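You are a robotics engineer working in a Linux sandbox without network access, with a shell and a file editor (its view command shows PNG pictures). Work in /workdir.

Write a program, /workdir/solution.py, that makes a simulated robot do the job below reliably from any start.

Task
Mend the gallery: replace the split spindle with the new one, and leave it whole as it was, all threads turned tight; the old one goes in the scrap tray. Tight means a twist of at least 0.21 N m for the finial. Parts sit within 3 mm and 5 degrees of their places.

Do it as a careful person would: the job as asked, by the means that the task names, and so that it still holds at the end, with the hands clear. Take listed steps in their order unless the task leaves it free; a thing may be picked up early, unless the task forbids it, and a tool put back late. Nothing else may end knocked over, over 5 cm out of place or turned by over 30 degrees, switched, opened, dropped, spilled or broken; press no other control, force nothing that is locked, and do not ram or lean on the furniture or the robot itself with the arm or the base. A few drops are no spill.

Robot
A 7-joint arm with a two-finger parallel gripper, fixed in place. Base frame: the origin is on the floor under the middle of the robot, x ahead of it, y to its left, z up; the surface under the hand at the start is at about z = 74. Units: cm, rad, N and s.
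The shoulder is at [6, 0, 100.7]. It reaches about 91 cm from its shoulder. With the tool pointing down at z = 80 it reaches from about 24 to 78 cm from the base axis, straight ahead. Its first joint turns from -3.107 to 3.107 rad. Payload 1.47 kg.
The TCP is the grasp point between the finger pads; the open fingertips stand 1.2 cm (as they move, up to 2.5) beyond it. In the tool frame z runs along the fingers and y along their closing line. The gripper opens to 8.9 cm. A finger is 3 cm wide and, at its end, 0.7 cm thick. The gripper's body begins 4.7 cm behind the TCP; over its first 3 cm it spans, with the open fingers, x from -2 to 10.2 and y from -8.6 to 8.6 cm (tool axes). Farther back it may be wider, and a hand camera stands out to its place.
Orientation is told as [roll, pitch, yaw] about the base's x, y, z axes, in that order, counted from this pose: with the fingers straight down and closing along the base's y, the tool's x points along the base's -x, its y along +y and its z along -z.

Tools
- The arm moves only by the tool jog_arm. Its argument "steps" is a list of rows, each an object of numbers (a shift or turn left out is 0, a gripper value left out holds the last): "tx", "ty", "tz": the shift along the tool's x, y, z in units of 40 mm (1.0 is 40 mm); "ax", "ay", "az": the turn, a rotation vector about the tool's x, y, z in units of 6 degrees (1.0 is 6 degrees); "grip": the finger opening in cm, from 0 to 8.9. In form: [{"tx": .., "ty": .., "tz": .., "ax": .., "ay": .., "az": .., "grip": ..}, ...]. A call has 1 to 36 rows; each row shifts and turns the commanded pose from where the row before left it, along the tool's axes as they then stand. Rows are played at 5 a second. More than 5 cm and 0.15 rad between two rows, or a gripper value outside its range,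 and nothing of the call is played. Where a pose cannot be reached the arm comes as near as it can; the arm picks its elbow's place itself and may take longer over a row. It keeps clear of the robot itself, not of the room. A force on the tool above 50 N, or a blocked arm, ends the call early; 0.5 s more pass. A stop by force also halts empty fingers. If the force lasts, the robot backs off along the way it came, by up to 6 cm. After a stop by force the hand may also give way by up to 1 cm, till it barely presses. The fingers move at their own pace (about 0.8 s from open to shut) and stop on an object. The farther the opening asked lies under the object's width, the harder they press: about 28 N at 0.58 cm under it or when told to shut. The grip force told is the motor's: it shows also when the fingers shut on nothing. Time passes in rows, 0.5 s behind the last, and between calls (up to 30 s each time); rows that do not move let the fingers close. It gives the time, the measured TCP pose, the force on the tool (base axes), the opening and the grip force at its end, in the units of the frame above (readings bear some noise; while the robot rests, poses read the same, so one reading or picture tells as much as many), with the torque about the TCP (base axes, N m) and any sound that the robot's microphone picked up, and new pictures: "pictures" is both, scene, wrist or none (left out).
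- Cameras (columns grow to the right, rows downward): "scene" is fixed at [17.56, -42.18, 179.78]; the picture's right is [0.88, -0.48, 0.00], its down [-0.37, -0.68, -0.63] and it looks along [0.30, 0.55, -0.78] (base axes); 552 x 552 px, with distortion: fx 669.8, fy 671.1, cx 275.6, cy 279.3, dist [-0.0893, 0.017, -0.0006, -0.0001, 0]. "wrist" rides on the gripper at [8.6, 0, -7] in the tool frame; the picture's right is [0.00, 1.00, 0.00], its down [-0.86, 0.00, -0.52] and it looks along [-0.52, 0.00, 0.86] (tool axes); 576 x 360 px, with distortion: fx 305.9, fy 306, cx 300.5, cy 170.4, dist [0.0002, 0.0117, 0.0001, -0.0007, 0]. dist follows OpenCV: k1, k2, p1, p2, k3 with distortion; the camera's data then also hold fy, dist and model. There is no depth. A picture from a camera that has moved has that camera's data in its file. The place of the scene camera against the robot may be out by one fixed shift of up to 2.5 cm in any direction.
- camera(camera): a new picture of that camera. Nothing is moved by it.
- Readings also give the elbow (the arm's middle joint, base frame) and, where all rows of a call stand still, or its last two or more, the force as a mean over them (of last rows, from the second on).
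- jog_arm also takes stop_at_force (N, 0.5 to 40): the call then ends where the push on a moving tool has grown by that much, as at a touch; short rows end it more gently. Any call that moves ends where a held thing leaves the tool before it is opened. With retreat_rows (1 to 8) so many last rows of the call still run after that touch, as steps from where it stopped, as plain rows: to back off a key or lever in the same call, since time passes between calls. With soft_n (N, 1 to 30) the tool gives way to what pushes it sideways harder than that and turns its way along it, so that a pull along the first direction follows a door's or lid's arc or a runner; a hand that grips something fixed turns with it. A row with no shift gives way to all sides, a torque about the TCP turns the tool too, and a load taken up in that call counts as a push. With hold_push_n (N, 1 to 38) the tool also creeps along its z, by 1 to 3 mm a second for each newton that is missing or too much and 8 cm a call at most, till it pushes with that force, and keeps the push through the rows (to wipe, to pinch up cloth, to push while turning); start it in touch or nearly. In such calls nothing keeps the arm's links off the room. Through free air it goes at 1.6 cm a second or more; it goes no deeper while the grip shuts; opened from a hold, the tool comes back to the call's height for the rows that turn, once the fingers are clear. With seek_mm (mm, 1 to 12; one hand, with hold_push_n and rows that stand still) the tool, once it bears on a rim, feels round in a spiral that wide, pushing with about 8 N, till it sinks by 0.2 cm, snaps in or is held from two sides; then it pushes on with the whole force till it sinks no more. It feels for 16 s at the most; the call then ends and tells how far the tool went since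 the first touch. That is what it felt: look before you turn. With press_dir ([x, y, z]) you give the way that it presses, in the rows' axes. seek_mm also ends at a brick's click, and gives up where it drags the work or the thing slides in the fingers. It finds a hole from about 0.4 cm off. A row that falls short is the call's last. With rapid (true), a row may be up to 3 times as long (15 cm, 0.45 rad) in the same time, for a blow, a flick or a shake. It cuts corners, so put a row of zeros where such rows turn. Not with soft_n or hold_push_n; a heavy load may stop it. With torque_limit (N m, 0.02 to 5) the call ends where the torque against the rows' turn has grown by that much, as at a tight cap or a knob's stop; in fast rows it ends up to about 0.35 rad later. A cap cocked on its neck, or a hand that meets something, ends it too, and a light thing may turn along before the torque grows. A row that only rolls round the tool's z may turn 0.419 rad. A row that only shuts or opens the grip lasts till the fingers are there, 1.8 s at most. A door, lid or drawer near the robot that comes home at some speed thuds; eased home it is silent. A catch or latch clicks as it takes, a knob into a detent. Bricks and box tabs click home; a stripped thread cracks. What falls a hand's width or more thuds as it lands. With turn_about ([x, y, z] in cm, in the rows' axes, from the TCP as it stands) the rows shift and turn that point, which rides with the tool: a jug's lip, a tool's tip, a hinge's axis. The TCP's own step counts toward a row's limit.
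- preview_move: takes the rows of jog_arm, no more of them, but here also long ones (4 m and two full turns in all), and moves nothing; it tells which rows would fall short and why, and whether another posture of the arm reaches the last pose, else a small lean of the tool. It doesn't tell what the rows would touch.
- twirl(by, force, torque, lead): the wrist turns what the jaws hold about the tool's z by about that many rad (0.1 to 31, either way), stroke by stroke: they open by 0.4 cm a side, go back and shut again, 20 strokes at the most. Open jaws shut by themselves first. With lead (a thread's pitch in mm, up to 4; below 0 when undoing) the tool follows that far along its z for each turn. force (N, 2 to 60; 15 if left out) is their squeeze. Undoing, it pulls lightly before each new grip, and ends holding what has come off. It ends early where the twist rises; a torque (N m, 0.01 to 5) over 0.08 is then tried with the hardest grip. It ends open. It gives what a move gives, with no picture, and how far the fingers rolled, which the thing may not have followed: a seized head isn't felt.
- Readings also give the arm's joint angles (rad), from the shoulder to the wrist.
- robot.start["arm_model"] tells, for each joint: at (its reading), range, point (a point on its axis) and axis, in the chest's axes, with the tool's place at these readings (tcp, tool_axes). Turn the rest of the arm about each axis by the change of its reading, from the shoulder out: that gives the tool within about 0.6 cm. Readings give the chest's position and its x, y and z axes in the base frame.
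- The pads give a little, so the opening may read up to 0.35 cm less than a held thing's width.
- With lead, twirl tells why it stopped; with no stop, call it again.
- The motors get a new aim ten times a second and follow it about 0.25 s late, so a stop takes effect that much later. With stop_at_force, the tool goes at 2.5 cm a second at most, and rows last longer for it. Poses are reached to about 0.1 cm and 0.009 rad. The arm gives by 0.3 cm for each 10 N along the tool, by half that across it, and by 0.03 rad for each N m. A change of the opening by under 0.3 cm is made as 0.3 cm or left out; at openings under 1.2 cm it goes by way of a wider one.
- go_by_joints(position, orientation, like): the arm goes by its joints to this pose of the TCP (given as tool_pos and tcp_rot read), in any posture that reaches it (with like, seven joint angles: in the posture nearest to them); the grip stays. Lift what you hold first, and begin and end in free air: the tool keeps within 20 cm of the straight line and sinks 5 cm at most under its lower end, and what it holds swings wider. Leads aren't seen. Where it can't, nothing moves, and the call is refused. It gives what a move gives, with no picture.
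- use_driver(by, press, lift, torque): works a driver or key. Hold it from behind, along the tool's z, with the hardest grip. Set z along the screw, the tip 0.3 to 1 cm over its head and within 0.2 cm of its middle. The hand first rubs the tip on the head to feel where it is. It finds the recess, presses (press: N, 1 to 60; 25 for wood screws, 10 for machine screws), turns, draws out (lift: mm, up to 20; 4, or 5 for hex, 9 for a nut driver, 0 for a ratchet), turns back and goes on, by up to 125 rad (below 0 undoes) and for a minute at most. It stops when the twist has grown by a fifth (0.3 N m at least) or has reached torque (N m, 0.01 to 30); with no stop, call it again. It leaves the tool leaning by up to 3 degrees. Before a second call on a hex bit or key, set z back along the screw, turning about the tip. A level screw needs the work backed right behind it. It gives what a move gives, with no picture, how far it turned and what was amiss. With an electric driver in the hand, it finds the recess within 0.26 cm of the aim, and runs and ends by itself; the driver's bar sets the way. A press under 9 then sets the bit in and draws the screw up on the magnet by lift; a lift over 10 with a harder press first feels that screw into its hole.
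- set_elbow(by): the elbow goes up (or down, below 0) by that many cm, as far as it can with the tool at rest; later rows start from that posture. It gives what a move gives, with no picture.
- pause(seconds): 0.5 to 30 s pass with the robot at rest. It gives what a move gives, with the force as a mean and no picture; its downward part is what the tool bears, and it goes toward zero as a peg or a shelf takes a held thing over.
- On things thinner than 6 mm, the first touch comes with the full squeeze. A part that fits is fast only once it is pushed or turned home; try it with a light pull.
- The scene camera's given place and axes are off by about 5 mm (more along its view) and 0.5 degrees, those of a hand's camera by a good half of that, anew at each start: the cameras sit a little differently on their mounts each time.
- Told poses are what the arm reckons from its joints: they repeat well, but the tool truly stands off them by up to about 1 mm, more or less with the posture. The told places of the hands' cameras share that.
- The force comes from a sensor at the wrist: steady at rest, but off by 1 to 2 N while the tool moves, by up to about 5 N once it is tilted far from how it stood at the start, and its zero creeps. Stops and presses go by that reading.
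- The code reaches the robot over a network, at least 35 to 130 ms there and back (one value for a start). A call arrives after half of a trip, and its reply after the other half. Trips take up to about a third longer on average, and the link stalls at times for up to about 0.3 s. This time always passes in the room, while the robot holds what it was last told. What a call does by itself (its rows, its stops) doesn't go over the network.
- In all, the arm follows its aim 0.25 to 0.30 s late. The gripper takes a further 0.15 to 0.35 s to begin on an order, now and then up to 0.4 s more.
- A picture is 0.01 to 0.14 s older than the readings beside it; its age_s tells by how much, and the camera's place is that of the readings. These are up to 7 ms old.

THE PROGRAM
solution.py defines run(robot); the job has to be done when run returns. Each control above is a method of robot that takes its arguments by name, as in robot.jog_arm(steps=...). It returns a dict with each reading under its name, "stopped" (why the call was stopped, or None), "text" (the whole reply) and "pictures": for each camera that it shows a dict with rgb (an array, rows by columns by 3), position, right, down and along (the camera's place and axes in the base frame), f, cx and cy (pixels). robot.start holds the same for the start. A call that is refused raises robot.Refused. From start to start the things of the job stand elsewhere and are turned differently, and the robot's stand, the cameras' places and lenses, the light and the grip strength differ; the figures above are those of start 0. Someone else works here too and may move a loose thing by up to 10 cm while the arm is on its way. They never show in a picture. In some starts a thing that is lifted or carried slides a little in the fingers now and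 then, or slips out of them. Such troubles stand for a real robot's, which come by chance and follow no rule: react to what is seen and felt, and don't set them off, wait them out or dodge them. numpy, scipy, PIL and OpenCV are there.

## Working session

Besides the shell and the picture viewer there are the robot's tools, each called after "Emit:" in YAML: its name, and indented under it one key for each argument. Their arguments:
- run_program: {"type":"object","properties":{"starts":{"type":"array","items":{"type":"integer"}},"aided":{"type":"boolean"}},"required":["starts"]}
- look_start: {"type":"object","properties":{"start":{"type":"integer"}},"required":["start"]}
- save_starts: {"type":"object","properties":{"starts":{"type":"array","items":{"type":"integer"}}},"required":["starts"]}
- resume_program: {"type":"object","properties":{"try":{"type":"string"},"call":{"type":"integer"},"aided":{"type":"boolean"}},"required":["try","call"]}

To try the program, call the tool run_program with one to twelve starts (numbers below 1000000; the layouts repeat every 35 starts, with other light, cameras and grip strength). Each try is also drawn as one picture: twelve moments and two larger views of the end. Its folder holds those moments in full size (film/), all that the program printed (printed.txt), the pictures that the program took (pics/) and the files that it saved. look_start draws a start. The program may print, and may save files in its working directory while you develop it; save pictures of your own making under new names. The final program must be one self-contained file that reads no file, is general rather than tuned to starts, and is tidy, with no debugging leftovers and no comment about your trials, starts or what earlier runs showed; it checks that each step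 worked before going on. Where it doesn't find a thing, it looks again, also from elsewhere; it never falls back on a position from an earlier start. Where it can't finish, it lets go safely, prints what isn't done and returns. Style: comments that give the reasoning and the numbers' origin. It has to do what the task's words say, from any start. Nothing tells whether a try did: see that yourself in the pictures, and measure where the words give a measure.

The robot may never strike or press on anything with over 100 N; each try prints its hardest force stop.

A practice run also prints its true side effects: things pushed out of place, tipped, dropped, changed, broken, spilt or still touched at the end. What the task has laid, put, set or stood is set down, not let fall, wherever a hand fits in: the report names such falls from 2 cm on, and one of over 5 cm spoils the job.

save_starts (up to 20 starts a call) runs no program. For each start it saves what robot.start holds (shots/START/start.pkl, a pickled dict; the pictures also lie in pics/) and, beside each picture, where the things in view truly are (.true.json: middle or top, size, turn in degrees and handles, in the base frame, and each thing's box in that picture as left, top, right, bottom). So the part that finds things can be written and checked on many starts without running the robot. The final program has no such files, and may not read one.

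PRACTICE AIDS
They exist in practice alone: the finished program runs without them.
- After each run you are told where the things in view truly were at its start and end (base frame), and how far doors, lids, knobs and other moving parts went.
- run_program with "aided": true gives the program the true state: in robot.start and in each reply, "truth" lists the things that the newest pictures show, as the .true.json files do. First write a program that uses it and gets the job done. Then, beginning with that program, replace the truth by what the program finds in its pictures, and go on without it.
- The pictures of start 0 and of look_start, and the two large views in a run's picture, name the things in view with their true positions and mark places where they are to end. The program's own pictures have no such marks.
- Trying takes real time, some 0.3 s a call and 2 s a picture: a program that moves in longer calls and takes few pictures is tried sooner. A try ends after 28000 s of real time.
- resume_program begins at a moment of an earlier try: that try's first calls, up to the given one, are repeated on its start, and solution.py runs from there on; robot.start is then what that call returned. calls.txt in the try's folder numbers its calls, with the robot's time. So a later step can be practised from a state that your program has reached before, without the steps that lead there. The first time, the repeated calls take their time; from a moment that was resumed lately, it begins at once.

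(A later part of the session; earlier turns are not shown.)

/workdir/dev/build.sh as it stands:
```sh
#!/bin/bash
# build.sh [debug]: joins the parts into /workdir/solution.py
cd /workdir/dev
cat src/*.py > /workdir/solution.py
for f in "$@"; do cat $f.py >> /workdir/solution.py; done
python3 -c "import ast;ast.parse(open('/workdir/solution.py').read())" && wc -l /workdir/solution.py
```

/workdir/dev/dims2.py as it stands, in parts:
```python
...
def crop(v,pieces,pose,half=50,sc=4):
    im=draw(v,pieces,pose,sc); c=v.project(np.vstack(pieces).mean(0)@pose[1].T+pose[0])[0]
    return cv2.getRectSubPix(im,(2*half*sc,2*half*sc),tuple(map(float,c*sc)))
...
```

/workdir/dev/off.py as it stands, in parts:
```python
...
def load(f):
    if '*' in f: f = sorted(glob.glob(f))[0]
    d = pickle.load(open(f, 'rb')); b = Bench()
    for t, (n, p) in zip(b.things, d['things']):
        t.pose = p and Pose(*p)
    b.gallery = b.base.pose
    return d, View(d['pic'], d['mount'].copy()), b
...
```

Emit:
resume_program:
  try: "089_start160"
  call: 376

```text
start 160: the program ran to its end; ended at 706 s after 0 calls; force stops 2, the hardest at 61 N; side effects: gallery capping is still touched; picture: runs/093_start160/film.png
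truly, at the start (base frame, cm): spindle middle [70.0, -19.1, 78.5], turned -135.0 degrees; spindle middle [66.5, -22.6, 78.5], turned -135.0 degrees; spindle middle [62.9, -26.2, 78.5], turned -135.0 degrees; spindle middle [87.1, -12.4, 78.7], turned -151.0 degrees; spindle middle [55.9, -33.2, 78.5], turned -135.0 degrees; top rail middle [62.9, -26.2, 82.0], turned -135.0 degrees; capping middle [62.9, -26.2, 83.2], turned -135.0 degrees; finial middle [73.5, -15.5, 85.7], turned -135.0 degrees; finial middle [52.3, -36.8, 85.7], turned -135.0 degrees; split spindle middle [59.4, -29.7, 78.5], turned -135.0 degrees; scrap tray top [44.6, -50.2, 74.4], turned -135.0 degrees
truly, at the end (base frame, cm): spindle middle [70.0, -19.0, 78.5], turned -135.0 degrees; spindle middle [66.5, -22.6, 78.5], turned -135.0 degrees; spindle middle [62.9, -26.2, 78.5], turned -135.0 degrees; spindle middle [59.4, -29.7, 78.5], turned 172.0 degrees; spindle middle [55.9, -33.2, 78.5], turned -135.0 degrees; top rail middle [59.4, -23.2, 75.5], turned -136.0 degrees; capping middle [54.2, -18.3, 74.6], turned -142.0 degrees; finial middle [68.4, -11.6, 75.9], turned 126.0 degrees; split spindle middle [43.4, -49.2, 75.3], turned -135.0 degrees; spindle block middle [87.1, -12.4, 75.2], turned -146.0 degrees; leaflet middle [74.1, -52.5, 87.3], turned -140.0 degrees
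t: 706.4 | tool_pos: [68.29, -9.93, 76.95] | ft_force: [1.8, 1.2, 5.5] | finger_gap: 4.73 | stops so far: 2, the hardest at 61 N | stopped in row 3: the force on the tool changed by as much as was asked; the commanded pose now lies on the row's line, as far along as the tool got
```

```bash
cd /workdir/dev; ./build.sh; md5sum ../solution.py
```

```text
1469 /workdir/solution.py
443fa30a80d59c0bb647f6c31c1db833  ../solution.py
```

```bash
cd /workdir/dev; cat > t_light.py <<'E'


import traceback as _tb
class _Light:
    def __init__(s, rb): s.rb = rb; s.start = rb.start; s.Refused = rb.Refused; s.n = 0; s.hist = []; s.after = 0
    def __getattr__(s, name):
        f = getattr(s.rb, name)
        def call(**k):
            r = f(**k); s.n += 1
            if 't' in r:
                s.hist.append((s.n, r['t'], len(k.get('steps', [])), {a: b for a, b in k.items() if a in ('stop_at_force', 'torque_limit', 'hold_push_n')}, r['tool_pos'], r['tcp_rot'], r['ft_force'], r['finger_gap'], r['joint angles'], (r['stopped'] or '')[:70]))
                if 'passed its limit' in (r['stopped'] or '') or 'blocked' in (r['stopped'] or ''):
                    print('HARD', [x.name for x in _tb.extract_stack()][-8:-1], k.get('steps', [])[:2]); s.after = 3
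                    for h in s.hist[-5:]: print('  ', h)
                elif s.after: s.after -= 1; print('  ', s.hist[-1])
            return r
        return call
_run = run
def run(robot): _run(_Light(robot))
E
./build.sh t_light; grep -E "^(220|364|376|388|401|402) " ../runs/089_start160/calls.txt
```

```text
1488 /workdir/solution.py
220 444.2 s jog_arm
364 694.6 s jog_arm
376 711.2 s jog_arm
388 733.4 s jog_arm
401 752.5 s jog_arm
402 757.0 s jog_arm
```

Emit:
run_program:
  starts: [160]

```text
start 160: the program ran to its end; ended at 885 s after 473 calls; force stops 0; side effects: none; picture: runs/094_start160/film.png
truly, at the start (base frame, cm): spindle middle [70.0, -19.1, 78.5], turned -135.0 degrees; spindle middle [66.5, -22.6, 78.5], turned -135.0 degrees; spindle middle [62.9, -26.2, 78.5], turned -135.0 degrees; spindle middle [87.1, -12.4, 78.7], turned -151.0 degrees; spindle middle [55.9, -33.2, 78.5], turned -135.0 degrees; top rail middle [62.9, -26.2, 82.0], turned -135.0 degrees; capping middle [62.9, -26.2, 83.2], turned -135.0 degrees; finial middle [73.5, -15.5, 85.7], turned -135.0 degrees; finial middle [52.3, -36.8, 85.7], turned -135.0 degrees; split spindle middle [59.4, -29.7, 78.5], turned -135.0 degrees; scrap tray top [44.6, -50.2, 74.4], turned -135.0 degrees
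truly, at the end (base frame, cm): spindle middle [70.0, -19.1, 78.5], turned -135.0 degrees; spindle middle [66.5, -22.6, 78.5], turned -135.0 degrees; spindle middle [62.9, -26.1, 78.5], turned -135.0 degrees; spindle middle [59.4, -29.7, 78.5], turned 173.0 degrees; spindle middle [55.9, -33.2, 78.5], turned -135.0 degrees; capping middle [62.9, -26.1, 83.2], turned -135.0 degrees; finial middle [73.5, -15.5, 85.7], turned -15.0 degrees; finial middle [52.3, -36.8, 85.7], turned -14.0 degrees; split spindle middle [43.3, -49.0, 75.3], turned -135.0 degrees; scrap tray top [44.6, -50.2, 74.4], turned -135.0 degrees; spindle block middle [87.1, -12.3, 75.2], turned -146.0 degrees; scrap tray middle [44.6, -50.2, 75.7], turned -135.0 degrees; leaflet middle [74.1, -52.5, 87.3], turned -140.0 degrees
Mishap: the capping does not meet its seat.
```

```bash
cd /workdir/dev; ./build.sh; md5sum ../solution.py; cd ../runs; python3 - <<'E'
import glob,numpy as np,collections
odd=[];n=0
for f in sorted(glob.glob('08[2-69]_start*/calls.txt')+glob.glob('094*/calls.txt')):
    L=[l.split() for l in open(f) if l.strip() and l.split()[0].isdigit()]
    t=np.array([float(l[1]) for l in L]); d=np.r_[0,np.diff(t)]
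    for i in range(len(d)//2,len(d)-5):
        nb=d[[i-4,i-2,i+2,i+4]]; gr=d[[i-3,i-1,i+1,i+3]]
        if nb.min()>2.9 and np.ptp(nb)<0.6 and gr.max()<2.2:
            n+=1
            if d[i]>nb.max()+0.5: odd.append((f.split('/')[0],L[i][0],round(d[i],1),round(d[i+1],1)))
print(n,odd)
E
cd 089_start160; python3 - <<'E'
from PIL import Image
import json
ims=[Image.open(f'pics/{n}_wrist.png') for n in ('269','298','323','414','417','511')]
w,h=ims[0].size; m=Image.new('RGB',(2*w,3*h))
for i,im in enumerate(ims): m.paste(im,((i%2)*w,(i//2)*h))
m.save('/workdir/dev/m160.png')
for n in ('269','298','323','414','417','511'): print(n,json.load(open(f'pics/{n}_wrist.json')).get('position'))
E
```

```text
1469 /workdir/solution.py
443fa30a80d59c0bb647f6c31c1db833  ../solution.py
1186 [('082_start127', '454', np.float64(4.8), np.float64(1.2)), ('082_start128', '345', np.float64(3.8), np.float64(1.2)), ('082_start129', '505', np.float64(4.7), np.float64(1.8)), ('082_start129', '529', np.float64(4.8), np.float64(1.9)), ('082_start131', '392', np.float64(4.0), np.float64(1.1)), ('082_start132', '355', np.float64(4.1), np.float64(1.2)), ('083_start142', '503', np.float64(4.8), np.float64(1.9)), ('083_start144', '407', np.float64(4.0), np.float64(1.9)), ('086_start150', '319', np.float64(4.0), np.float64(1.3)), ('089_start159', '430', np.float64(4.0), np.float64(2.2)), ('089_start160', '402', np.float64(4.5), np.float64(1.8)), ('089_start168', '370', np.float64(4.0), np.float64(1.2))]
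269 [65.13, -13.42, 89.1]
298 [51.89, -11.62, 89.08]
323 [39.47, -45.81, 89.18]
414 [65.77, -4.91, 97.16]
417 [74.13, -5.52, 89.25]
511 [53.75, -17.17, 109.31]
```

View /workdir/dev/m160.png

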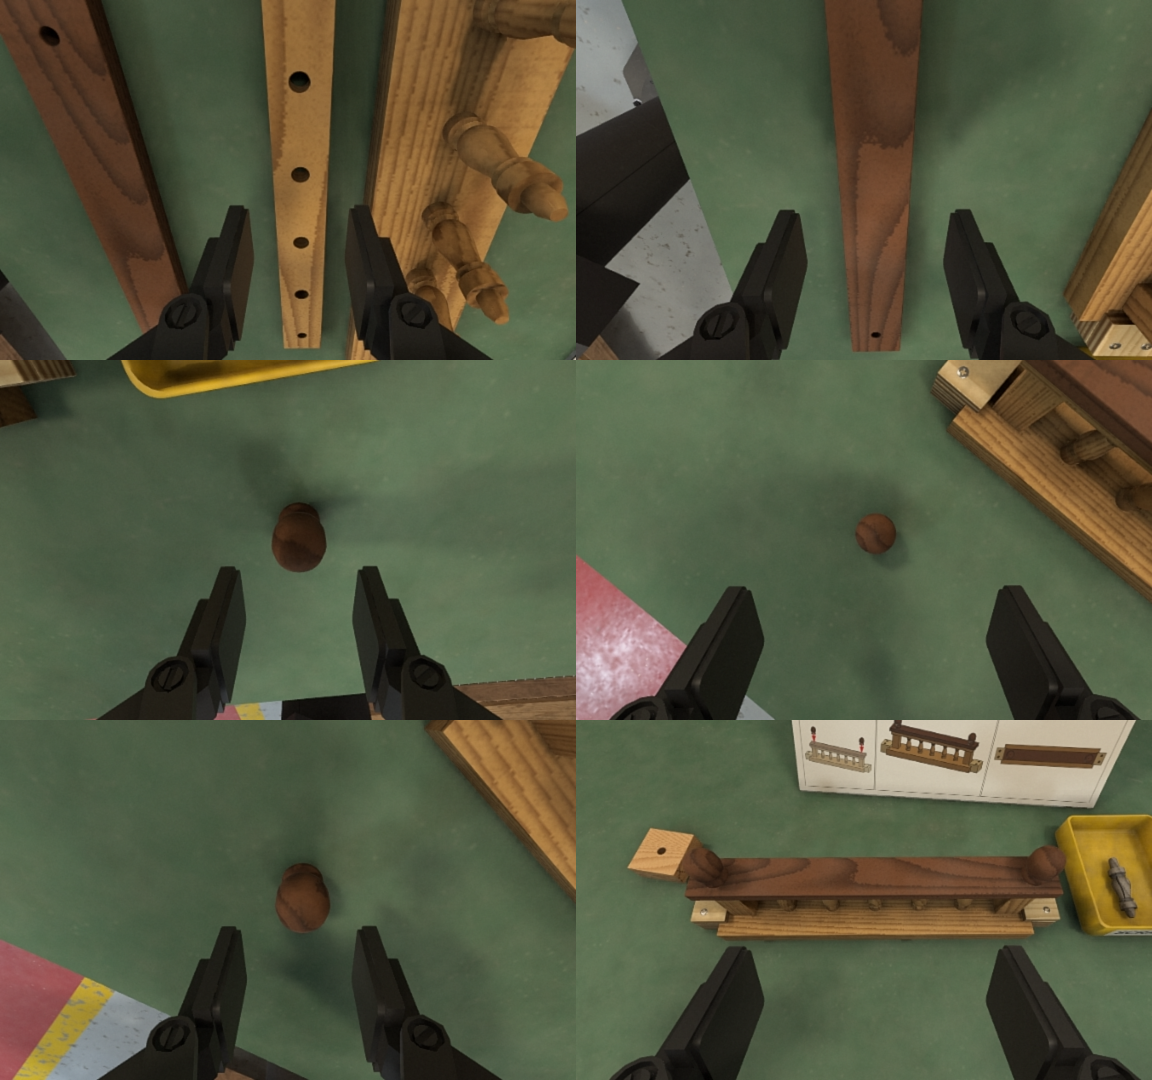

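```bash
cd /workdir; grep -E "^  #2(1[3-9]|2[01]) |WORKIN|^SINK|^HAND 21" runs/037_start53/log.txt | tail -32 | cut -c1-260 | grep -B14 -A3 "#220"; cat > solution.py <<'E'
def run(robot):
    print(" | ".join(l for l in robot.start["text"].split("\n") if l.split(":")[0] in ("t","tool_pos","tcp_rot","ft_force","moment","finger_gap","grip_force","stops so far") or l.startswith("stopped")))
E
```

```text
SINK -0.012 ([62.0, 0.9, 76.6], -90.0, 60)
SINK 0.020 ([58.0, 25.2, 80.1], -110.0, 0)
SINK 0.010 ([58.0, 26.0, 78.5], -109.0, 0)
WORKIN 0.010 ([58.0, 26.0, 78.5], -109.0, 0)
SINK 0.120 ([58.9, 31.0, 85.7], -90.0, 0)
  #213 jog_arm 1  422.900 [58.04, 30.9, 88.07] F [-0.4, -0.1, -0.8] M [0.0, -0.07, 0.01] gap 3.000 27.800 q [0.4, 0.5, 0.2, 1.6, -0.1, 1.0, -1.0] 
  #214 jog_arm 3  424.100 [58.03, 30.81, 88.08] F [-0.4, -0.2, -0.8] M [0.03, -0.08, 0.0] gap 3.000 27.400 q [0.4, 0.5, 0.2, 1.6, -0.1, 1.0, -1.0] 
  #215 jog_arm 1  424.900 [57.98, 30.94, 88.18] F [-0.3, 0.0, -0.7] M [-0.01, -0.06, 0.0] gap 3.000 28.400 q [0.4, 0.5, 0.2, 1.6, -0.1, 1.1, -1.0] 
  #216 jog_arm 3  426.200 [58.0, 30.93, 88.17] F [-0.3, -0.1, -0.9] M [-0.01, -0.05, 0.0] gap 3.000 27.600 q [0.4, 0.5, 0.2, 1.6, -0.1, 1.1, -1.0] 
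  #217 jog_arm 1  427.000 [58.0, 30.94, 88.14] F [-0.3, -0.1, -0.7] M [0.02, -0.07, 0.01] gap 3.000 27.800 q [0.4, 0.5, 0.2, 1.6, -0.1, 1.0, -1.0] 
  #218 jog_arm 31 {'stop_at_force': 14} 433.800 [58.05, 30.98, 87.17] F [-1.0, -0.4, -0.6] M [0.08, -0.06, 0.1] gap 3.000 28.000 q [0.4, 0.6, 0.2, 1.6, -0.1, 1.0, -1.0] 
  #219 jog_arm 18 {'stop_at_force': 6} 438.300 [58.03, 30.97, 84.03] F [-0.7, -0.4, 0.4] M [0.05, -0.05, 0.04] gap 3.000 28.200 q [0.4, 0.6, 0.2, 1.6, -0.1, 0.9, -0.9] ["stopped in row 18: the force on the tool changed by as much as was asked; the commanded po
SINK -0.100 ([58.0, 31.1, 82.0], -90.0, 0)
WORKIN -0.100 ([58.0, 31.1, 82.0], -90.0, 0)
  #220 jog_arm 1  439.000 [57.8, 31.01, 83.95] F [-0.7, -0.3, -0.3] M [0.04, -0.1, 0.01] gap 4.120 0.000 q [0.4, 0.6, 0.2, 1.6, -0.1, 1.0, -1.0] ['stops so far: 1, the hardest at 50 N', 'stopped in row 1: the force on the tool passed its limit at 50 N (the rea
  #221 jog_arm 3  440.200 [57.91, 31.04, 89.59] F [-0.4, -0.7, -0.2] M [0.11, -0.07, 0.01] gap 3.170 0.000 q [0.4, 0.5, 0.2, 1.5, -0.1, 1.1, -1.0] ['stops so far: 1, the hardest at 50 N']
SINK 0.100 ([58.8, 31.0, 85.7], -90.0, 0)
SINK -0.100 ([58.1, 30.9, 83.2], -90.0, 0)
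```

Emit:
resume_program:
  try: "089_start160"
  call: 273

```text
start 160: the program ran to its end; ended at 542 s after 0 calls; force stops 0; side effects: none; picture: runs/095_start160/film.png
truly, at the start (base frame, cm): spindle middle [70.0, -19.1, 78.5], turned -135.0 degrees; spindle middle [66.5, -22.6, 78.5], turned -135.0 degrees; spindle middle [62.9, -26.2, 78.5], turned -135.0 degrees; spindle middle [87.1, -12.4, 78.7], turned -151.0 degrees; spindle middle [55.9, -33.2, 78.5], turned -135.0 degrees; top rail middle [62.9, -26.2, 82.0], turned -135.0 degrees; capping middle [62.9, -26.2, 83.2], turned -135.0 degrees; finial middle [73.5, -15.5, 85.7], turned -135.0 degrees; finial middle [52.3, -36.8, 85.7], turned -135.0 degrees; split spindle middle [59.4, -29.7, 78.5], turned -135.0 degrees; scrap tray top [44.6, -50.2, 74.4], turned -135.0 degrees
truly, at the end (base frame, cm): spindle middle [70.0, -19.1, 78.5], turned -135.0 degrees; spindle middle [66.5, -22.6, 78.5], turned -135.0 degrees; spindle middle [62.9, -26.2, 78.5], turned -135.0 degrees; top rail middle [62.9, -26.1, 82.0], turned -135.0 degrees; capping middle [63.0, -26.2, 83.2], turned -135.0 degrees; finial middle [65.6, -5.0, 75.9], turned -136.0 degrees; finial middle [34.4, -38.9, 75.9], turned -158.0 degrees; split spindle middle [43.4, -49.2, 75.3], turned -135.0 degrees; scrap tray top [44.6, -50.3, 74.4], turned -135.0 degrees; leaflet middle [74.1, -52.5, 87.3], turned -140.0 degrees; spindle block middle [87.1, -12.4, 75.2], turned -146.0 degrees; scrap tray middle [44.6, -50.3, 75.7], turned -135.0 degrees
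t: 541.9 | tool_pos: [62.88, -26.25, 85.27] | tcp_rot: [0.002, 0.0, -2.356] | ft_force: [0.0, -0.1, -0.3] | moment: [-0.01, 0.01, 0.02] | finger_gap: 5.58 | grip_force: 0.1
```

```bash
cd /workdir/dev; ./build.sh; md5sum ../solution.py
```

```text
1469 /workdir/solution.py
443fa30a80d59c0bb647f6c31c1db833  ../solution.py
```

Emit:
run_program:
  starts: [171,172,173,174,175,176,177,178,179,180,181,182]

```text
start 171: the program ran to its end; ended at 851 s after 474 calls; force stops 0; side effects: none; picture: runs/096_start171/film.png
truly, at the start (base frame, cm): spindle middle [53.0, 36.0, 78.5], turned -90.0 degrees; spindle middle [53.0, 31.0, 78.5], turned -90.0 degrees; spindle middle [53.0, 26.0, 78.5], turned -90.0 degrees; spindle middle [45.9, 52.4, 78.7], turned -57.0 degrees; spindle middle [53.0, 16.0, 78.5], turned -90.0 degrees; top rail middle [53.0, 26.0, 82.0], turned -90.0 degrees; capping middle [53.0, 26.0, 83.2], turned -90.0 degrees; finial middle [53.0, 41.0, 85.7], turned -90.0 degrees; finial middle [53.0, 11.0, 85.7], turned -90.0 degrees; split spindle middle [53.0, 21.0, 78.5], turned -90.0 degrees; scrap tray top [57.0, -4.0, 74.4], turned -90.0 degrees
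truly, at the end (base frame, cm): spindle middle [53.0, 36.0, 78.5], turned -90.0 degrees; spindle middle [53.0, 31.0, 78.5], turned -90.0 degrees; spindle middle [53.0, 26.0, 78.5], turned -90.0 degrees; spindle middle [53.0, 21.0, 78.5], turned -39.0 degrees; spindle middle [53.0, 16.0, 78.5], turned -90.0 degrees; capping middle [53.0, 26.0, 83.2], turned -90.0 degrees; finial middle [53.0, 41.0, 85.7], turned 28.0 degrees; finial middle [53.0, 11.0, 85.7], turned 28.0 degrees; split spindle middle [55.4, -4.0, 75.3], turned -90.0 degrees; scrap tray top [57.1, -4.0, 74.4], turned -90.0 degrees; spindle block middle [45.9, 52.4, 75.2], turned -52.0 degrees; scrap tray middle [57.1, -4.0, 75.7], turned -90.0 degrees; leaflet middle [81.0, 29.1, 87.3], turned -75.0 degrees
Mishap: the new spindle has slipped out of the fingers.

start 172: the program ran to its end; ended at 806 s after 445 calls; force stops 0; side effects: none; picture: runs/096_start172/film.png
truly, at the start (base frame, cm): spindle middle [48.0, 31.0, 78.5], turned -90.0 degrees; spindle middle [48.0, 26.0, 78.5], turned -90.0 degrees; spindle middle [48.0, 21.0, 78.5], turned -90.0 degrees; spindle middle [40.8, 46.2, 78.7], turned -130.0 degrees; spindle middle [48.0, 11.0, 78.5], turned -90.0 degrees; top rail middle [48.0, 21.0, 82.0], turned -90.0 degrees; capping middle [48.0, 21.0, 83.2], turned -90.0 degrees; finial middle [48.0, 36.0, 85.7], turned -90.0 degrees; finial middle [48.0, 6.0, 85.7], turned -90.0 degrees; split spindle middle [48.0, 16.0, 78.5], turned -90.0 degrees; scrap tray top [52.0, -9.0, 74.4], turned -90.0 degrees; scrap tray middle [52.0, -9.0, 75.7], turned -90.0 degrees
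truly, at the end (base frame, cm): spindle middle [48.0, 31.0, 78.5], turned -90.0 degrees; spindle middle [48.0, 26.0, 78.5], turned -90.0 degrees; spindle middle [48.0, 21.0, 78.5], turned -90.0 degrees; spindle middle [48.0, 16.0, 78.5], turned 178.0 degrees; spindle middle [48.0, 11.0, 78.5], turned -90.0 degrees; capping middle [48.1, 21.0, 83.2], turned -90.0 degrees; finial middle [48.0, 36.0, 85.7], turned 30.0 degrees; finial middle [48.0, 6.0, 85.7], turned 34.0 degrees; split spindle middle [50.4, -9.1, 75.3], turned -90.0 degrees; scrap tray top [52.0, -9.0, 74.4], turned -90.0 degrees; spindle block middle [40.8, 46.2, 75.2], turned -125.0 degrees; scrap tray middle [52.0, -9.0, 75.7], turned -90.0 degrees; leaflet middle [76.2, 30.2, 87.3], turned -104.0 degrees

start 173: the program ran to its end; ended at 825 s after 461 calls; force stops 0; side effects: none; picture: runs/096_start173/film.png
truly, at the start (base frame, cm): spindle middle [58.0, 36.0, 78.5], turned -90.0 degrees; spindle middle [58.0, 31.0, 78.5], turned -90.0 degrees; spindle middle [58.0, 26.0, 78.5], turned -90.0 degrees; spindle middle [50.3, 44.1, 78.7], turned -126.0 degrees; spindle middle [58.0, 16.0, 78.5], turned -90.0 degrees; top rail middle [58.0, 26.0, 82.0], turned -90.0 degrees; capping middle [58.0, 26.0, 83.2], turned -90.0 degrees; finial middle [58.0, 41.0, 85.7], turned -90.0 degrees; finial middle [58.0, 11.0, 85.7], turned -90.0 degrees; split spindle middle [58.0, 21.0, 78.5], turned -90.0 degrees; scrap tray top [62.0, -4.0, 74.4], turned -90.0 degrees; spindle block middle [50.3, 44.1, 75.2], turned -121.0 degrees
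truly, at the end (base frame, cm): spindle middle [58.0, 36.0, 78.5], turned -90.0 degrees; spindle middle [58.0, 31.0, 78.5], turned -90.0 degrees; spindle middle [58.0, 26.0, 78.5], turned -90.0 degrees; spindle middle [58.0, 21.0, 78.5], turned -171.0 degrees; spindle middle [58.0, 16.0, 78.5], turned -90.0 degrees; top rail middle [58.0, 26.1, 82.0], turned -90.0 degrees; capping middle [58.0, 26.0, 83.2], turned -90.0 degrees; finial middle [58.0, 41.0, 85.7], turned 34.0 degrees; finial middle [58.0, 11.0, 85.7], turned 30.0 degrees; split spindle middle [60.3, -4.0, 75.3], turned -90.0 degrees; scrap tray top [62.1, -4.0, 74.4], turned -90.0 degrees; spindle block middle [50.3, 44.1, 75.2], turned -121.0 degrees; leaflet middle [82.9, 36.0, 87.3], turned -81.0 degrees; scrap tray middle [62.1, -4.0, 75.7], turned -90.0 degrees

start 174: the program ran to its end; ended at 830 s after 433 calls; force stops 0; side effects: none; picture: runs/096_start174/film.png
truly, at the start (base frame, cm): spindle middle [58.0, 31.0, 78.5], turned -90.0 degrees; spindle middle [58.0, 26.0, 78.5], turned -90.0 degrees; spindle middle [58.0, 21.0, 78.5], turned -90.0 degrees; spindle middle [50.5, 37.4, 78.7], turned -84.0 degrees; spindle middle [58.0, 11.0, 78.5], turned -90.0 degrees; top rail middle [58.0, 21.0, 82.0], turned -90.0 degrees; capping middle [58.0, 21.0, 83.2], turned -90.0 degrees; finial middle [58.0, 36.0, 85.7], turned -90.0 degrees; finial middle [58.0, 6.0, 85.7], turned -90.0 degrees; split spindle middle [58.0, 16.0, 78.5], turned -90.0 degrees; scrap tray top [62.0, -9.0, 74.4], turned -90.0 degrees
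truly, at the end (base frame, cm): spindle middle [58.0, 31.0, 78.5], turned -90.0 degrees; spindle middle [58.0, 26.0, 78.5], turned -90.0 degrees; spindle middle [58.0, 21.0, 78.5], turned -90.0 degrees; spindle middle [58.0, 16.0, 78.5], turned -127.0 degrees; spindle middle [58.0, 11.0, 78.5], turned -90.0 degrees; top rail middle [58.0, 20.9, 82.0], turned -90.0 degrees; capping middle [58.0, 20.9, 83.2], turned -90.0 degrees; finial middle [58.0, 36.0, 85.7], turned 56.0 degrees; finial middle [58.0, 6.0, 85.7], turned 53.0 degrees; split spindle middle [60.2, -8.6, 75.3], turned -90.0 degrees; scrap tray top [62.0, -9.0, 74.4], turned -90.0 degrees; spindle block middle [50.5, 37.4, 75.2], turned -79.0 degrees; scrap tray middle [62.0, -9.0, 75.7], turned -90.0 degrees; leaflet middle [83.8, 33.2, 87.3], turned -81.0 degrees

start 175: the program ran to its end; ended at 840 s after 466 calls; force stops 0; side effects: none; picture: runs/096_start175/film.png
truly, at the start (base frame, cm): spindle middle [53.0, 41.0, 78.5], turned -90.0 degrees; spindle middle [53.0, 36.0, 78.5], turned -90.0 degrees; spindle middle [53.0, 31.0, 78.5], turned -90.0 degrees; spindle middle [60.9, 51.5, 78.7], turned -111.0 degrees; spindle middle [53.0, 21.0, 78.5], turned -90.0 degrees; top rail middle [53.0, 31.0, 82.0], turned -90.0 degrees; capping middle [53.0, 31.0, 83.2], turned -90.0 degrees; finial middle [53.0, 46.0, 85.7], turned -90.0 degrees; finial middle [53.0, 16.0, 85.7], turned -90.0 degrees; split spindle middle [53.0, 26.0, 78.5], turned -90.0 degrees; scrap tray top [57.0, 1.0, 74.4], turned -90.0 degrees; scrap tray middle [57.0, 1.0, 75.7], turned -90.0 degrees
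truly, at the end (base frame, cm): spindle middle [53.0, 41.0, 78.5], turned -90.0 degrees; spindle middle [53.0, 36.0, 78.5], turned -90.0 degrees; spindle middle [53.0, 31.0, 78.5], turned -90.0 degrees; spindle middle [53.0, 26.0, 78.5], turned -155.0 degrees; spindle middle [53.0, 21.0, 78.5], turned -90.0 degrees; top rail middle [53.0, 31.0, 82.0], turned -90.0 degrees; capping middle [53.1, 31.0, 83.2], turned -90.0 degrees; finial middle [53.0, 46.0, 85.7], turned 21.0 degrees; finial middle [53.0, 16.0, 85.7], turned 20.0 degrees; split spindle middle [55.2, 0.9, 75.3], turned -90.0 degrees; scrap tray top [57.1, 1.0, 74.4], turned -90.0 degrees; spindle block middle [60.9, 51.5, 75.2], turned -106.0 degrees; scrap tray middle [57.1, 1.0, 75.7], turned -90.0 degrees
Mishap: the fingers met something over the top rail.

start 176: the program ran to its end; ended at 957 s after 503 calls; force stops 0; side effects: none; picture: runs/096_start176/film.png
truly, at the start (base frame, cm): spindle middle [53.0, 46.0, 78.5], turned -90.0 degrees; spindle middle [53.0, 41.0, 78.5], turned -90.0 degrees; spindle middle [53.0, 36.0, 78.5], turned -90.0 degrees; spindle middle [60.7, 53.7, 78.7], turned -83.0 degrees; spindle middle [53.0, 26.0, 78.5], turned -90.0 degrees; top rail middle [53.0, 36.0, 82.0], turned -90.0 degrees; capping middle [53.0, 36.0, 83.2], turned -90.0 degrees; finial middle [53.0, 51.0, 85.7], turned -90.0 degrees; finial middle [53.0, 21.0, 85.7], turned -90.0 degrees; split spindle middle [53.0, 31.0, 78.5], turned -90.0 degrees; scrap tray top [57.0, 6.0, 74.4], turned -90.0 degrees; scrap tray middle [57.0, 6.0, 75.7], turned -90.0 degrees
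truly, at the end (base frame, cm): spindle middle [53.0, 46.0, 78.5], turned -90.0 degrees; spindle middle [53.0, 41.0, 78.5], turned -90.0 degrees; spindle middle [53.0, 36.0, 78.5], turned -90.0 degrees; spindle middle [53.0, 31.0, 78.5], turned -129.0 degrees; spindle middle [53.0, 26.0, 78.5], turned -90.0 degrees; top rail middle [53.1, 36.0, 82.0], turned -90.0 degrees; capping middle [53.0, 36.1, 83.2], turned -90.0 degrees; finial middle [53.0, 51.0, 85.7], turned 23.0 degrees; finial middle [53.0, 21.0, 85.7], turned 27.0 degrees; split spindle middle [55.3, 6.0, 75.3], turned -90.0 degrees; scrap tray top [57.1, 6.0, 74.4], turned -90.0 degrees; spindle block middle [60.7, 53.7, 75.2], turned -78.0 degrees; scrap tray middle [57.1, 6.0, 75.7], turned -90.0 degrees
Mishap: the fingers met something over the top rail.
Mishap: the fingers met something over the top rail.

start 177: the program ran to its end; ended at 1125 s after 571 calls; force stops 0; side effects: none; picture: runs/096_start177/film.png
truly, at the start (base frame, cm): spindle middle [73.5, -1.4, 78.5], turned -135.0 degrees; spindle middle [70.0, -4.9, 78.5], turned -135.0 degrees; spindle middle [66.5, -8.5, 78.5], turned -135.0 degrees; spindle middle [86.5, 3.5, 78.7], turned -140.0 degrees; spindle middle [59.4, -15.5, 78.5], turned -135.0 degrees; top rail middle [66.5, -8.5, 82.0], turned -135.0 degrees; capping middle [66.5, -8.5, 83.2], turned -135.0 degrees; finial middle [77.1, 2.1, 85.7], turned -135.0 degrees; finial middle [55.9, -19.1, 85.7], turned -135.0 degrees; split spindle middle [62.9, -12.0, 78.5], turned -135.0 degrees; scrap tray top [48.1, -32.5, 74.4], turned -135.0 degrees
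truly, at the end (base frame, cm): spindle middle [73.5, -1.4, 78.5], turned -135.0 degrees; spindle middle [70.0, -4.9, 78.5], turned -135.0 degrees; spindle middle [66.5, -8.5, 78.5], turned -135.0 degrees; spindle middle [62.9, -12.0, 78.5], turned 174.0 degrees; spindle middle [59.4, -15.5, 78.5], turned -135.0 degrees; top rail middle [66.5, -8.4, 82.0], turned -135.0 degrees; capping middle [66.5, -8.5, 83.2], turned -135.0 degrees; finial middle [77.1, 2.1, 85.7], turned -30.0 degrees; finial middle [55.9, -19.1, 85.7], turned -19.0 degrees; split spindle middle [47.2, -31.8, 75.3], turned -134.0 degrees; scrap tray top [48.1, -32.5, 74.4], turned -135.0 degrees; spindle block middle [86.5, 3.5, 75.2], turned -135.0 degrees; scrap tray middle [48.1, -32.5, 75.7], turned -135.0 degrees
Mishap: the capping has slipped out of the fingers.
Mishap: the fingers did not close on the capping.

start 178: the program ran to its end; ended at 841 s after 449 calls; force stops 0; side effects: none; picture: runs/096_start178/film.png
truly, at the start (base frame, cm): spindle middle [48.0, 41.0, 78.5], turned -90.0 degrees; spindle middle [48.0, 36.0, 78.5], turned -90.0 degrees; spindle middle [48.0, 31.0, 78.5], turned -90.0 degrees; spindle middle [40.6, 55.4, 78.7], turned -54.0 degrees; spindle middle [48.0, 21.0, 78.5], turned -90.0 degrees; top rail middle [48.0, 31.0, 82.0], turned -90.0 degrees; capping middle [48.0, 31.0, 83.2], turned -90.0 degrees; finial middle [48.0, 46.0, 85.7], turned -90.0 degrees; finial middle [48.0, 16.0, 85.7], turned -90.0 degrees; split spindle middle [48.0, 26.0, 78.5], turned -90.0 degrees; scrap tray top [52.0, 1.0, 74.4], turned -90.0 degrees; scrap tray middle [52.0, 1.0, 75.7], turned -90.0 degrees
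truly, at the end (base frame, cm): spindle middle [48.0, 41.0, 78.5], turned -90.0 degrees; spindle middle [48.0, 36.0, 78.5], turned -90.0 degrees; spindle middle [48.0, 31.0, 78.5], turned -90.0 degrees; spindle middle [48.0, 26.0, 78.5], turned -112.0 degrees; spindle middle [48.0, 21.0, 78.5], turned -90.0 degrees; top rail middle [48.1, 31.1, 82.0], turned -90.0 degrees; capping middle [48.0, 31.0, 83.2], turned -90.0 degrees; finial middle [48.0, 46.0, 85.7], turned 24.0 degrees; finial middle [48.0, 16.0, 85.7], turned 21.0 degrees; split spindle middle [50.1, 0.5, 75.3], turned -95.0 degrees; scrap tray top [52.1, 1.0, 74.4], turned -90.0 degrees; spindle block middle [40.6, 55.4, 75.2], turned -49.0 degrees; scrap tray middle [52.1, 1.0, 75.7], turned -90.0 degrees; leaflet middle [73.6, 43.3, 87.3], turned -95.0 degrees

start 179: the program ran to its end; ended at 820 s after 439 calls; force stops 0; side effects: none; picture: runs/096_start179/film.png
truly, at the start (base frame, cm): spindle middle [53.0, 36.0, 78.5], turned -90.0 degrees; spindle middle [53.0, 31.0, 78.5], turned -90.0 degrees; spindle middle [53.0, 26.0, 78.5], turned -90.0 degrees; spindle middle [46.8, 54.2, 78.7], turned -55.0 degrees; spindle middle [53.0, 16.0, 78.5], turned -90.0 degrees; top rail middle [53.0, 26.0, 82.0], turned -90.0 degrees; capping middle [53.0, 26.0, 83.2], turned -90.0 degrees; finial middle [53.0, 41.0, 85.7], turned -90.0 degrees; finial middle [53.0, 11.0, 85.7], turned -90.0 degrees; split spindle middle [53.0, 21.0, 78.5], turned -90.0 degrees; scrap tray top [57.0, -4.0, 74.4], turned -90.0 degrees; scrap tray middle [57.0, -4.0, 75.7], turned -90.0 degrees
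truly, at the end (base frame, cm): spindle middle [53.0, 36.0, 78.5], turned -90.0 degrees; spindle middle [53.0, 31.0, 78.5], turned -90.0 degrees; spindle middle [53.0, 26.0, 78.5], turned -90.0 degrees; spindle middle [53.0, 21.0, 78.5], turned -108.0 degrees; spindle middle [53.0, 16.0, 78.5], turned -90.0 degrees; top rail middle [53.1, 25.9, 82.0], turned -90.0 degrees; capping middle [53.1, 25.9, 83.2], turned -90.0 degrees; finial middle [53.0, 41.0, 85.7], turned 30.0 degrees; finial middle [53.0, 11.0, 85.7], turned 30.0 degrees; split spindle middle [55.9, -3.9, 75.3], turned -90.0 degrees; scrap tray top [57.1, -4.0, 74.4], turned -90.0 degrees; spindle block middle [46.8, 54.2, 75.2], turned -50.0 degrees; scrap tray middle [57.1, -4.0, 75.7], turned -90.0 degrees; leaflet middle [83.7, 29.2, 87.3], turned -97.0 degrees

start 180: the program ran to its end; ended at 1209 s after 648 calls; force stops 0; side effects: none; picture: runs/096_start180/film.png
truly, at the start (base frame, cm): spindle middle [58.0, 46.0, 78.5], turned -90.0 degrees; spindle middle [58.0, 41.0, 78.5], turned -90.0 degrees; spindle middle [58.0, 36.0, 78.5], turned -90.0 degrees; spindle middle [60.5, 61.8, 78.7], turned -100.0 degrees; spindle middle [58.0, 26.0, 78.5], turned -90.0 degrees; top rail middle [58.0, 36.0, 82.0], turned -90.0 degrees; capping middle [58.0, 36.0, 83.2], turned -90.0 degrees; finial middle [58.0, 51.0, 85.7], turned -90.0 degrees; finial middle [58.0, 21.0, 85.7], turned -90.0 degrees; split spindle middle [58.0, 31.0, 78.5], turned -90.0 degrees; scrap tray top [62.0, 6.0, 74.4], turned -90.0 degrees; scrap tray middle [62.0, 6.0, 75.7], turned -90.0 degrees
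truly, at the end (base frame, cm): spindle middle [58.0, 46.0, 78.5], turned -90.0 degrees; spindle middle [58.0, 41.0, 78.5], turned -90.0 degrees; spindle middle [58.0, 36.0, 78.5], turned -90.0 degrees; spindle middle [58.0, 31.0, 78.5], turned -150.0 degrees; spindle middle [58.0, 26.0, 78.5], turned -90.0 degrees; top rail middle [58.0, 35.9, 82.0], turned -90.0 degrees; capping middle [58.1, 36.1, 83.2], turned -90.0 degrees; finial middle [58.0, 51.0, 85.7], turned 3.0 degrees; finial middle [58.0, 21.0, 85.7], turned -34.0 degrees; split spindle middle [60.8, 5.9, 75.3], turned -90.0 degrees; scrap tray top [62.1, 6.0, 74.4], turned -90.0 degrees; spindle block middle [60.5, 61.8, 75.2], turned -95.0 degrees; scrap tray middle [62.1, 6.0, 75.7], turned -90.0 degrees
Mishap: the finial has to be gripped another way.

start 181: the program ran to its end; ended at 815 s after 448 calls; force stops 0; side effects: none; picture: runs/096_start181/film.png
truly, at the start (base frame, cm): spindle middle [53.0, 46.0, 78.5], turned -90.0 degrees; spindle middle [53.0, 41.0, 78.5], turned -90.0 degrees; spindle middle [53.0, 36.0, 78.5], turned -90.0 degrees; spindle middle [62.6, 56.3, 78.7], turned -75.0 degrees; spindle middle [53.0, 26.0, 78.5], turned -90.0 degrees; top rail middle [53.0, 36.0, 82.0], turned -90.0 degrees; capping middle [53.0, 36.0, 83.2], turned -90.0 degrees; finial middle [53.0, 51.0, 85.7], turned -90.0 degrees; finial middle [53.0, 21.0, 85.7], turned -90.0 degrees; split spindle middle [53.0, 31.0, 78.5], turned -90.0 degrees; scrap tray top [57.0, 6.0, 74.4], turned -90.0 degrees; scrap tray middle [57.0, 6.0, 75.7], turned -90.0 degrees
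truly, at the end (base frame, cm): spindle middle [53.0, 46.0, 78.5], turned -90.0 degrees; spindle middle [53.0, 41.0, 78.5], turned -90.0 degrees; spindle middle [53.0, 36.0, 78.5], turned -90.0 degrees; spindle middle [53.0, 31.0, 78.5], turned -121.0 degrees; spindle middle [53.0, 26.0, 78.5], turned -90.0 degrees; top rail middle [52.9, 36.0, 82.0], turned -90.0 degrees; capping middle [52.9, 36.0, 83.2], turned -90.0 degrees; finial middle [53.0, 51.0, 85.7], turned 24.0 degrees; finial middle [53.0, 21.0, 85.7], turned 30.0 degrees; split spindle middle [55.3, 6.0, 75.3], turned -90.0 degrees; scrap tray top [57.1, 6.0, 74.4], turned -90.0 degrees; spindle block middle [62.6, 56.3, 75.2], turned -70.0 degrees; scrap tray middle [57.1, 6.0, 75.7], turned -90.0 degrees; leaflet middle [82.5, 26.0, 87.3], turned -100.0 degrees

start 182: the program ran to its end; ended at 1119 s after 587 calls; force stops 0; side effects: none; picture: runs/096_start182/film.png
truly, at the start (base frame, cm): spindle middle [73.5, -1.4, 78.5], turned -135.0 degrees; spindle middle [70.0, -4.9, 78.5], turned -135.0 degrees; spindle middle [66.5, -8.5, 78.5], turned -135.0 degrees; spindle middle [86.0, 15.0, 78.7], turned -105.0 degrees; spindle middle [59.4, -15.5, 78.5], turned -135.0 degrees; top rail middle [66.5, -8.5, 82.0], turned -135.0 degrees; capping middle [66.5, -8.5, 83.2], turned -135.0 degrees; finial middle [77.1, 2.1, 85.7], turned -135.0 degrees; finial middle [55.9, -19.1, 85.7], turned -135.0 degrees; split spindle middle [62.9, -12.0, 78.5], turned -135.0 degrees; scrap tray top [48.1, -32.5, 74.4], turned -135.0 degrees
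truly, at the end (base frame, cm): spindle middle [73.5, -1.4, 78.5], turned -135.0 degrees; spindle middle [70.0, -4.9, 78.5], turned -135.0 degrees; spindle middle [66.5, -8.5, 78.5], turned -135.0 degrees; spindle middle [62.9, -12.0, 78.5], turned -161.0 degrees; spindle middle [59.4, -15.5, 78.5], turned -135.0 degrees; top rail middle [66.5, -8.4, 82.0], turned -135.0 degrees; capping middle [66.5, -8.5, 83.2], turned -135.0 degrees; finial middle [77.1, 2.1, 85.7], turned -39.0 degrees; finial middle [55.9, -19.1, 85.7], turned -17.0 degrees; split spindle middle [47.1, -31.5, 75.3], turned -135.0 degrees; scrap tray top [48.2, -32.6, 74.4], turned -135.0 degrees; spindle block middle [86.0, 15.0, 75.2], turned -100.0 degrees; scrap tray middle [48.2, -32.6, 75.7], turned -135.0 degrees
```

```bash
cd /workdir; python3 - <<'E'
from PIL import Image, ImageDraw
import glob
m=Image.new('RGB',(3*576,4*300))
for i,s in enumerate(range(171,183)):
    f=max(glob.glob(f'runs/096_start{s}/pics/*_wrist.png'),key=lambda p:int(p.split('/')[-1].split('_')[0]))
    im=Image.open(f).convert('RGB').crop((0,0,576,300)); ImageDraw.Draw(im).text((6,6),str(s),fill=(255,255,0))
    m.paste(im,((i%3)*576,(i//3)*300))
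m.save('dev/m_end.png')
E
md5sum solution.py runs/096_start182/solution.py runs/089_start159/solution.py; grep -l "Not done" runs/089_*/printed.txt runs/096_*/printed.txt; cat runs/089_*/printed.txt runs/096_*/printed.txt | sort | uniq -c; grep -n -E "^(import|from) " solution.py; grep -c -i -E "truth|pickle|open\(|debug" solution.py
```

```text
443fa30a80d59c0bb647f6c31c1db833  solution.py
443fa30a80d59c0bb647f6c31c1db833  runs/096_start182/solution.py
443fa30a80d59c0bb647f6c31c1db833  runs/089_start159/solution.py
      1 Mishap: the capping has slipped out of the fingers.
      1 Mishap: the fingers did not close on the capping.
      4 Mishap: the fingers met something over the top rail.
      2 Mishap: the finial has to be gripped another way.
      1 Mishap: the new spindle has slipped out of the fingers.
      1 Mishap: the top rail has slipped out of the fingers.
10:import contextlib
11:import functools
12:import itertools
14:import cv2
15:import numpy as np
16:from scipy.spatial.transform import Rotation
0
```

View /workdir/dev/m_end.png

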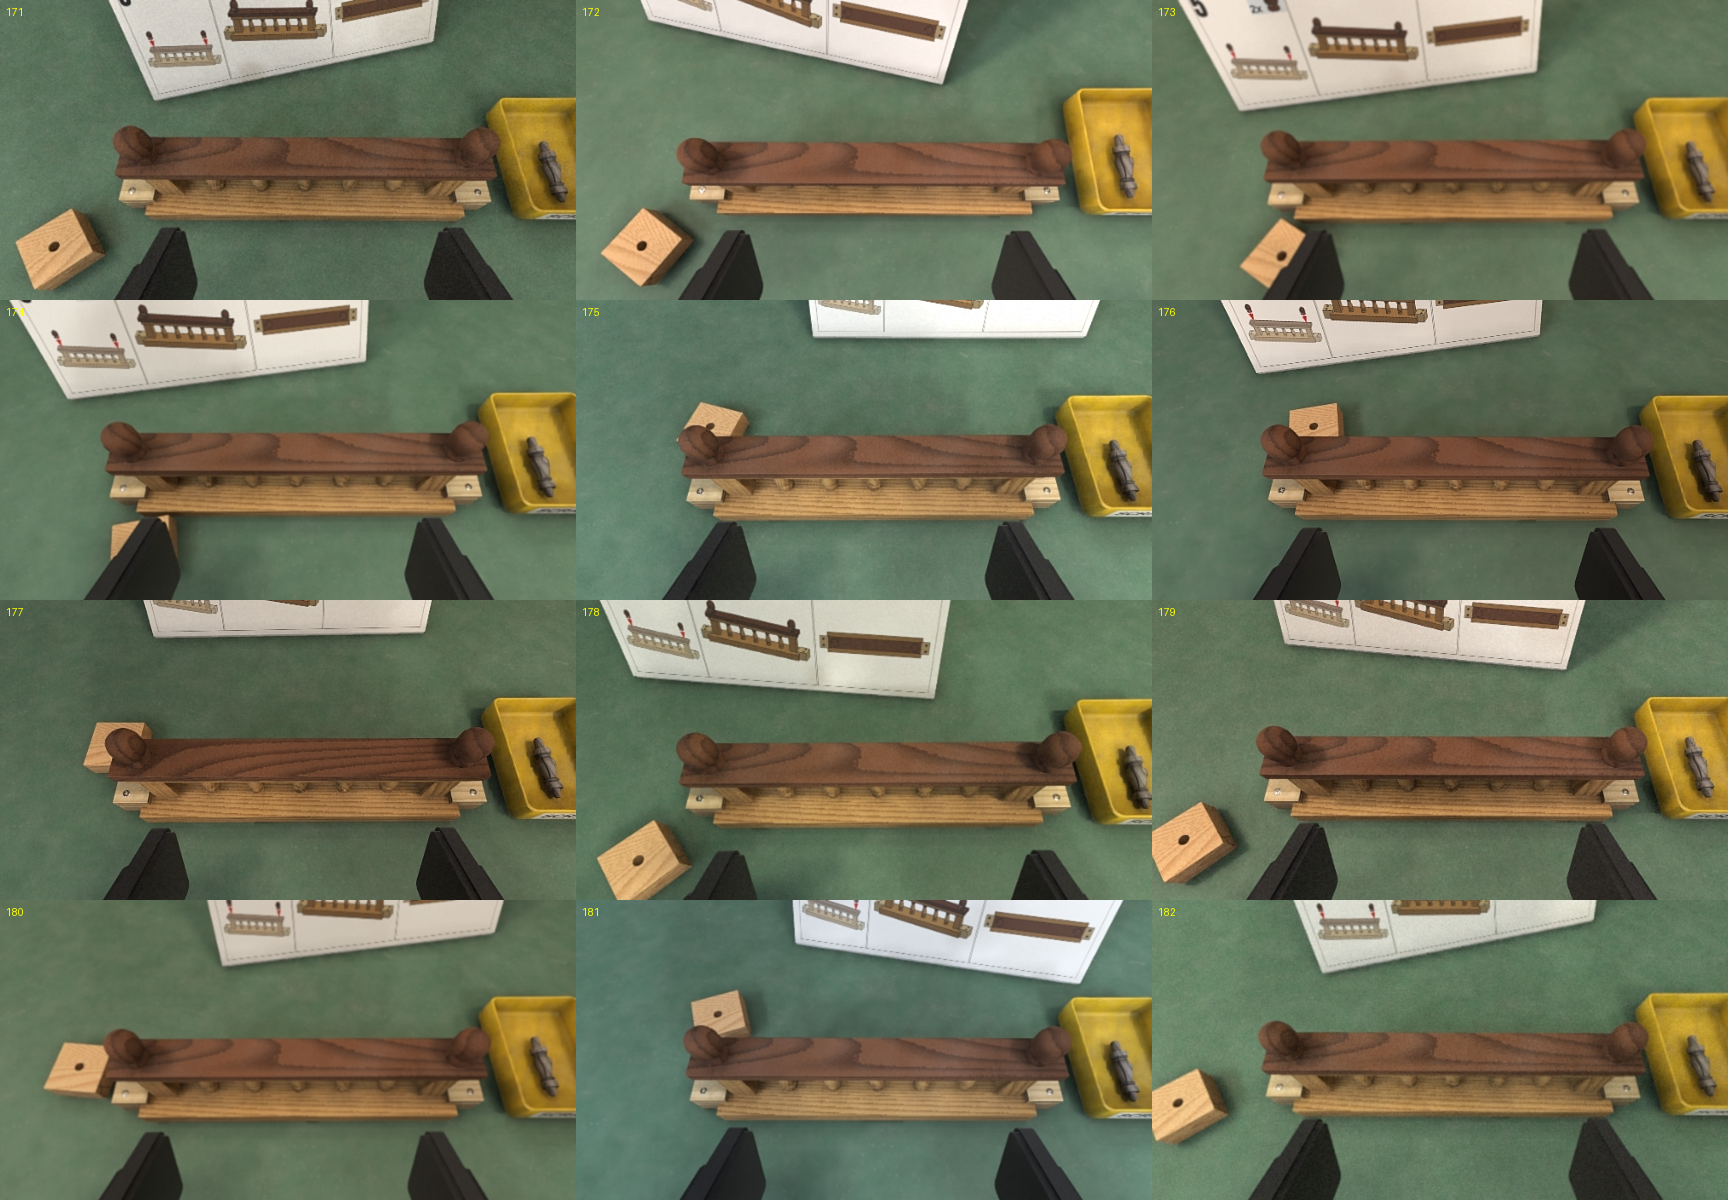

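```bash
cd /workdir/runs/096_start177; ls pics/*_wrist.png | tr '\n' ' '; python3 - <<'E'
from PIL import Image, ImageDraw
import glob
fs=sorted(glob.glob('pics/*_wrist.png'),key=lambda p:int(p.split('/')[-1].split('_')[0]))
fs=[fs[4]]+fs[7:]
fs=fs[:24]
m=Image.new('RGB',(4*432,6*270))
for i,f in enumerate(fs):
    im=Image.open(f).convert('RGB').resize((432,270)); ImageDraw.Draw(im).text((6,6),f[5:8],fill=(255,255,0)); m.paste(im,((i%4)*432,(i//4)*270))
m.save('/workdir/dev/m177.png')
E
```

```text
pics/000_wrist.png pics/006_wrist.png pics/010_wrist.png pics/013_wrist.png pics/017_wrist.png pics/021_wrist.png pics/025_wrist.png pics/234_wrist.png pics/237_wrist.png pics/251_wrist.png pics/261_wrist.png pics/264_wrist.png pics/267_wrist.png pics/292_wrist.png pics/295_wrist.png pics/321_wrist.png pics/324_wrist.png pics/350_wrist.png pics/353_wrist.png pics/356_wrist.png pics/362_wrist.png pics/365_wrist.png pics/368_wrist.png pics/371_wrist.png pics/379_wrist.png pics/382_wrist.png pics/407_wrist.png pics/410_wrist.png pics/500_wrist.png pics/503_wrist.png pics/627_wrist.png 
```

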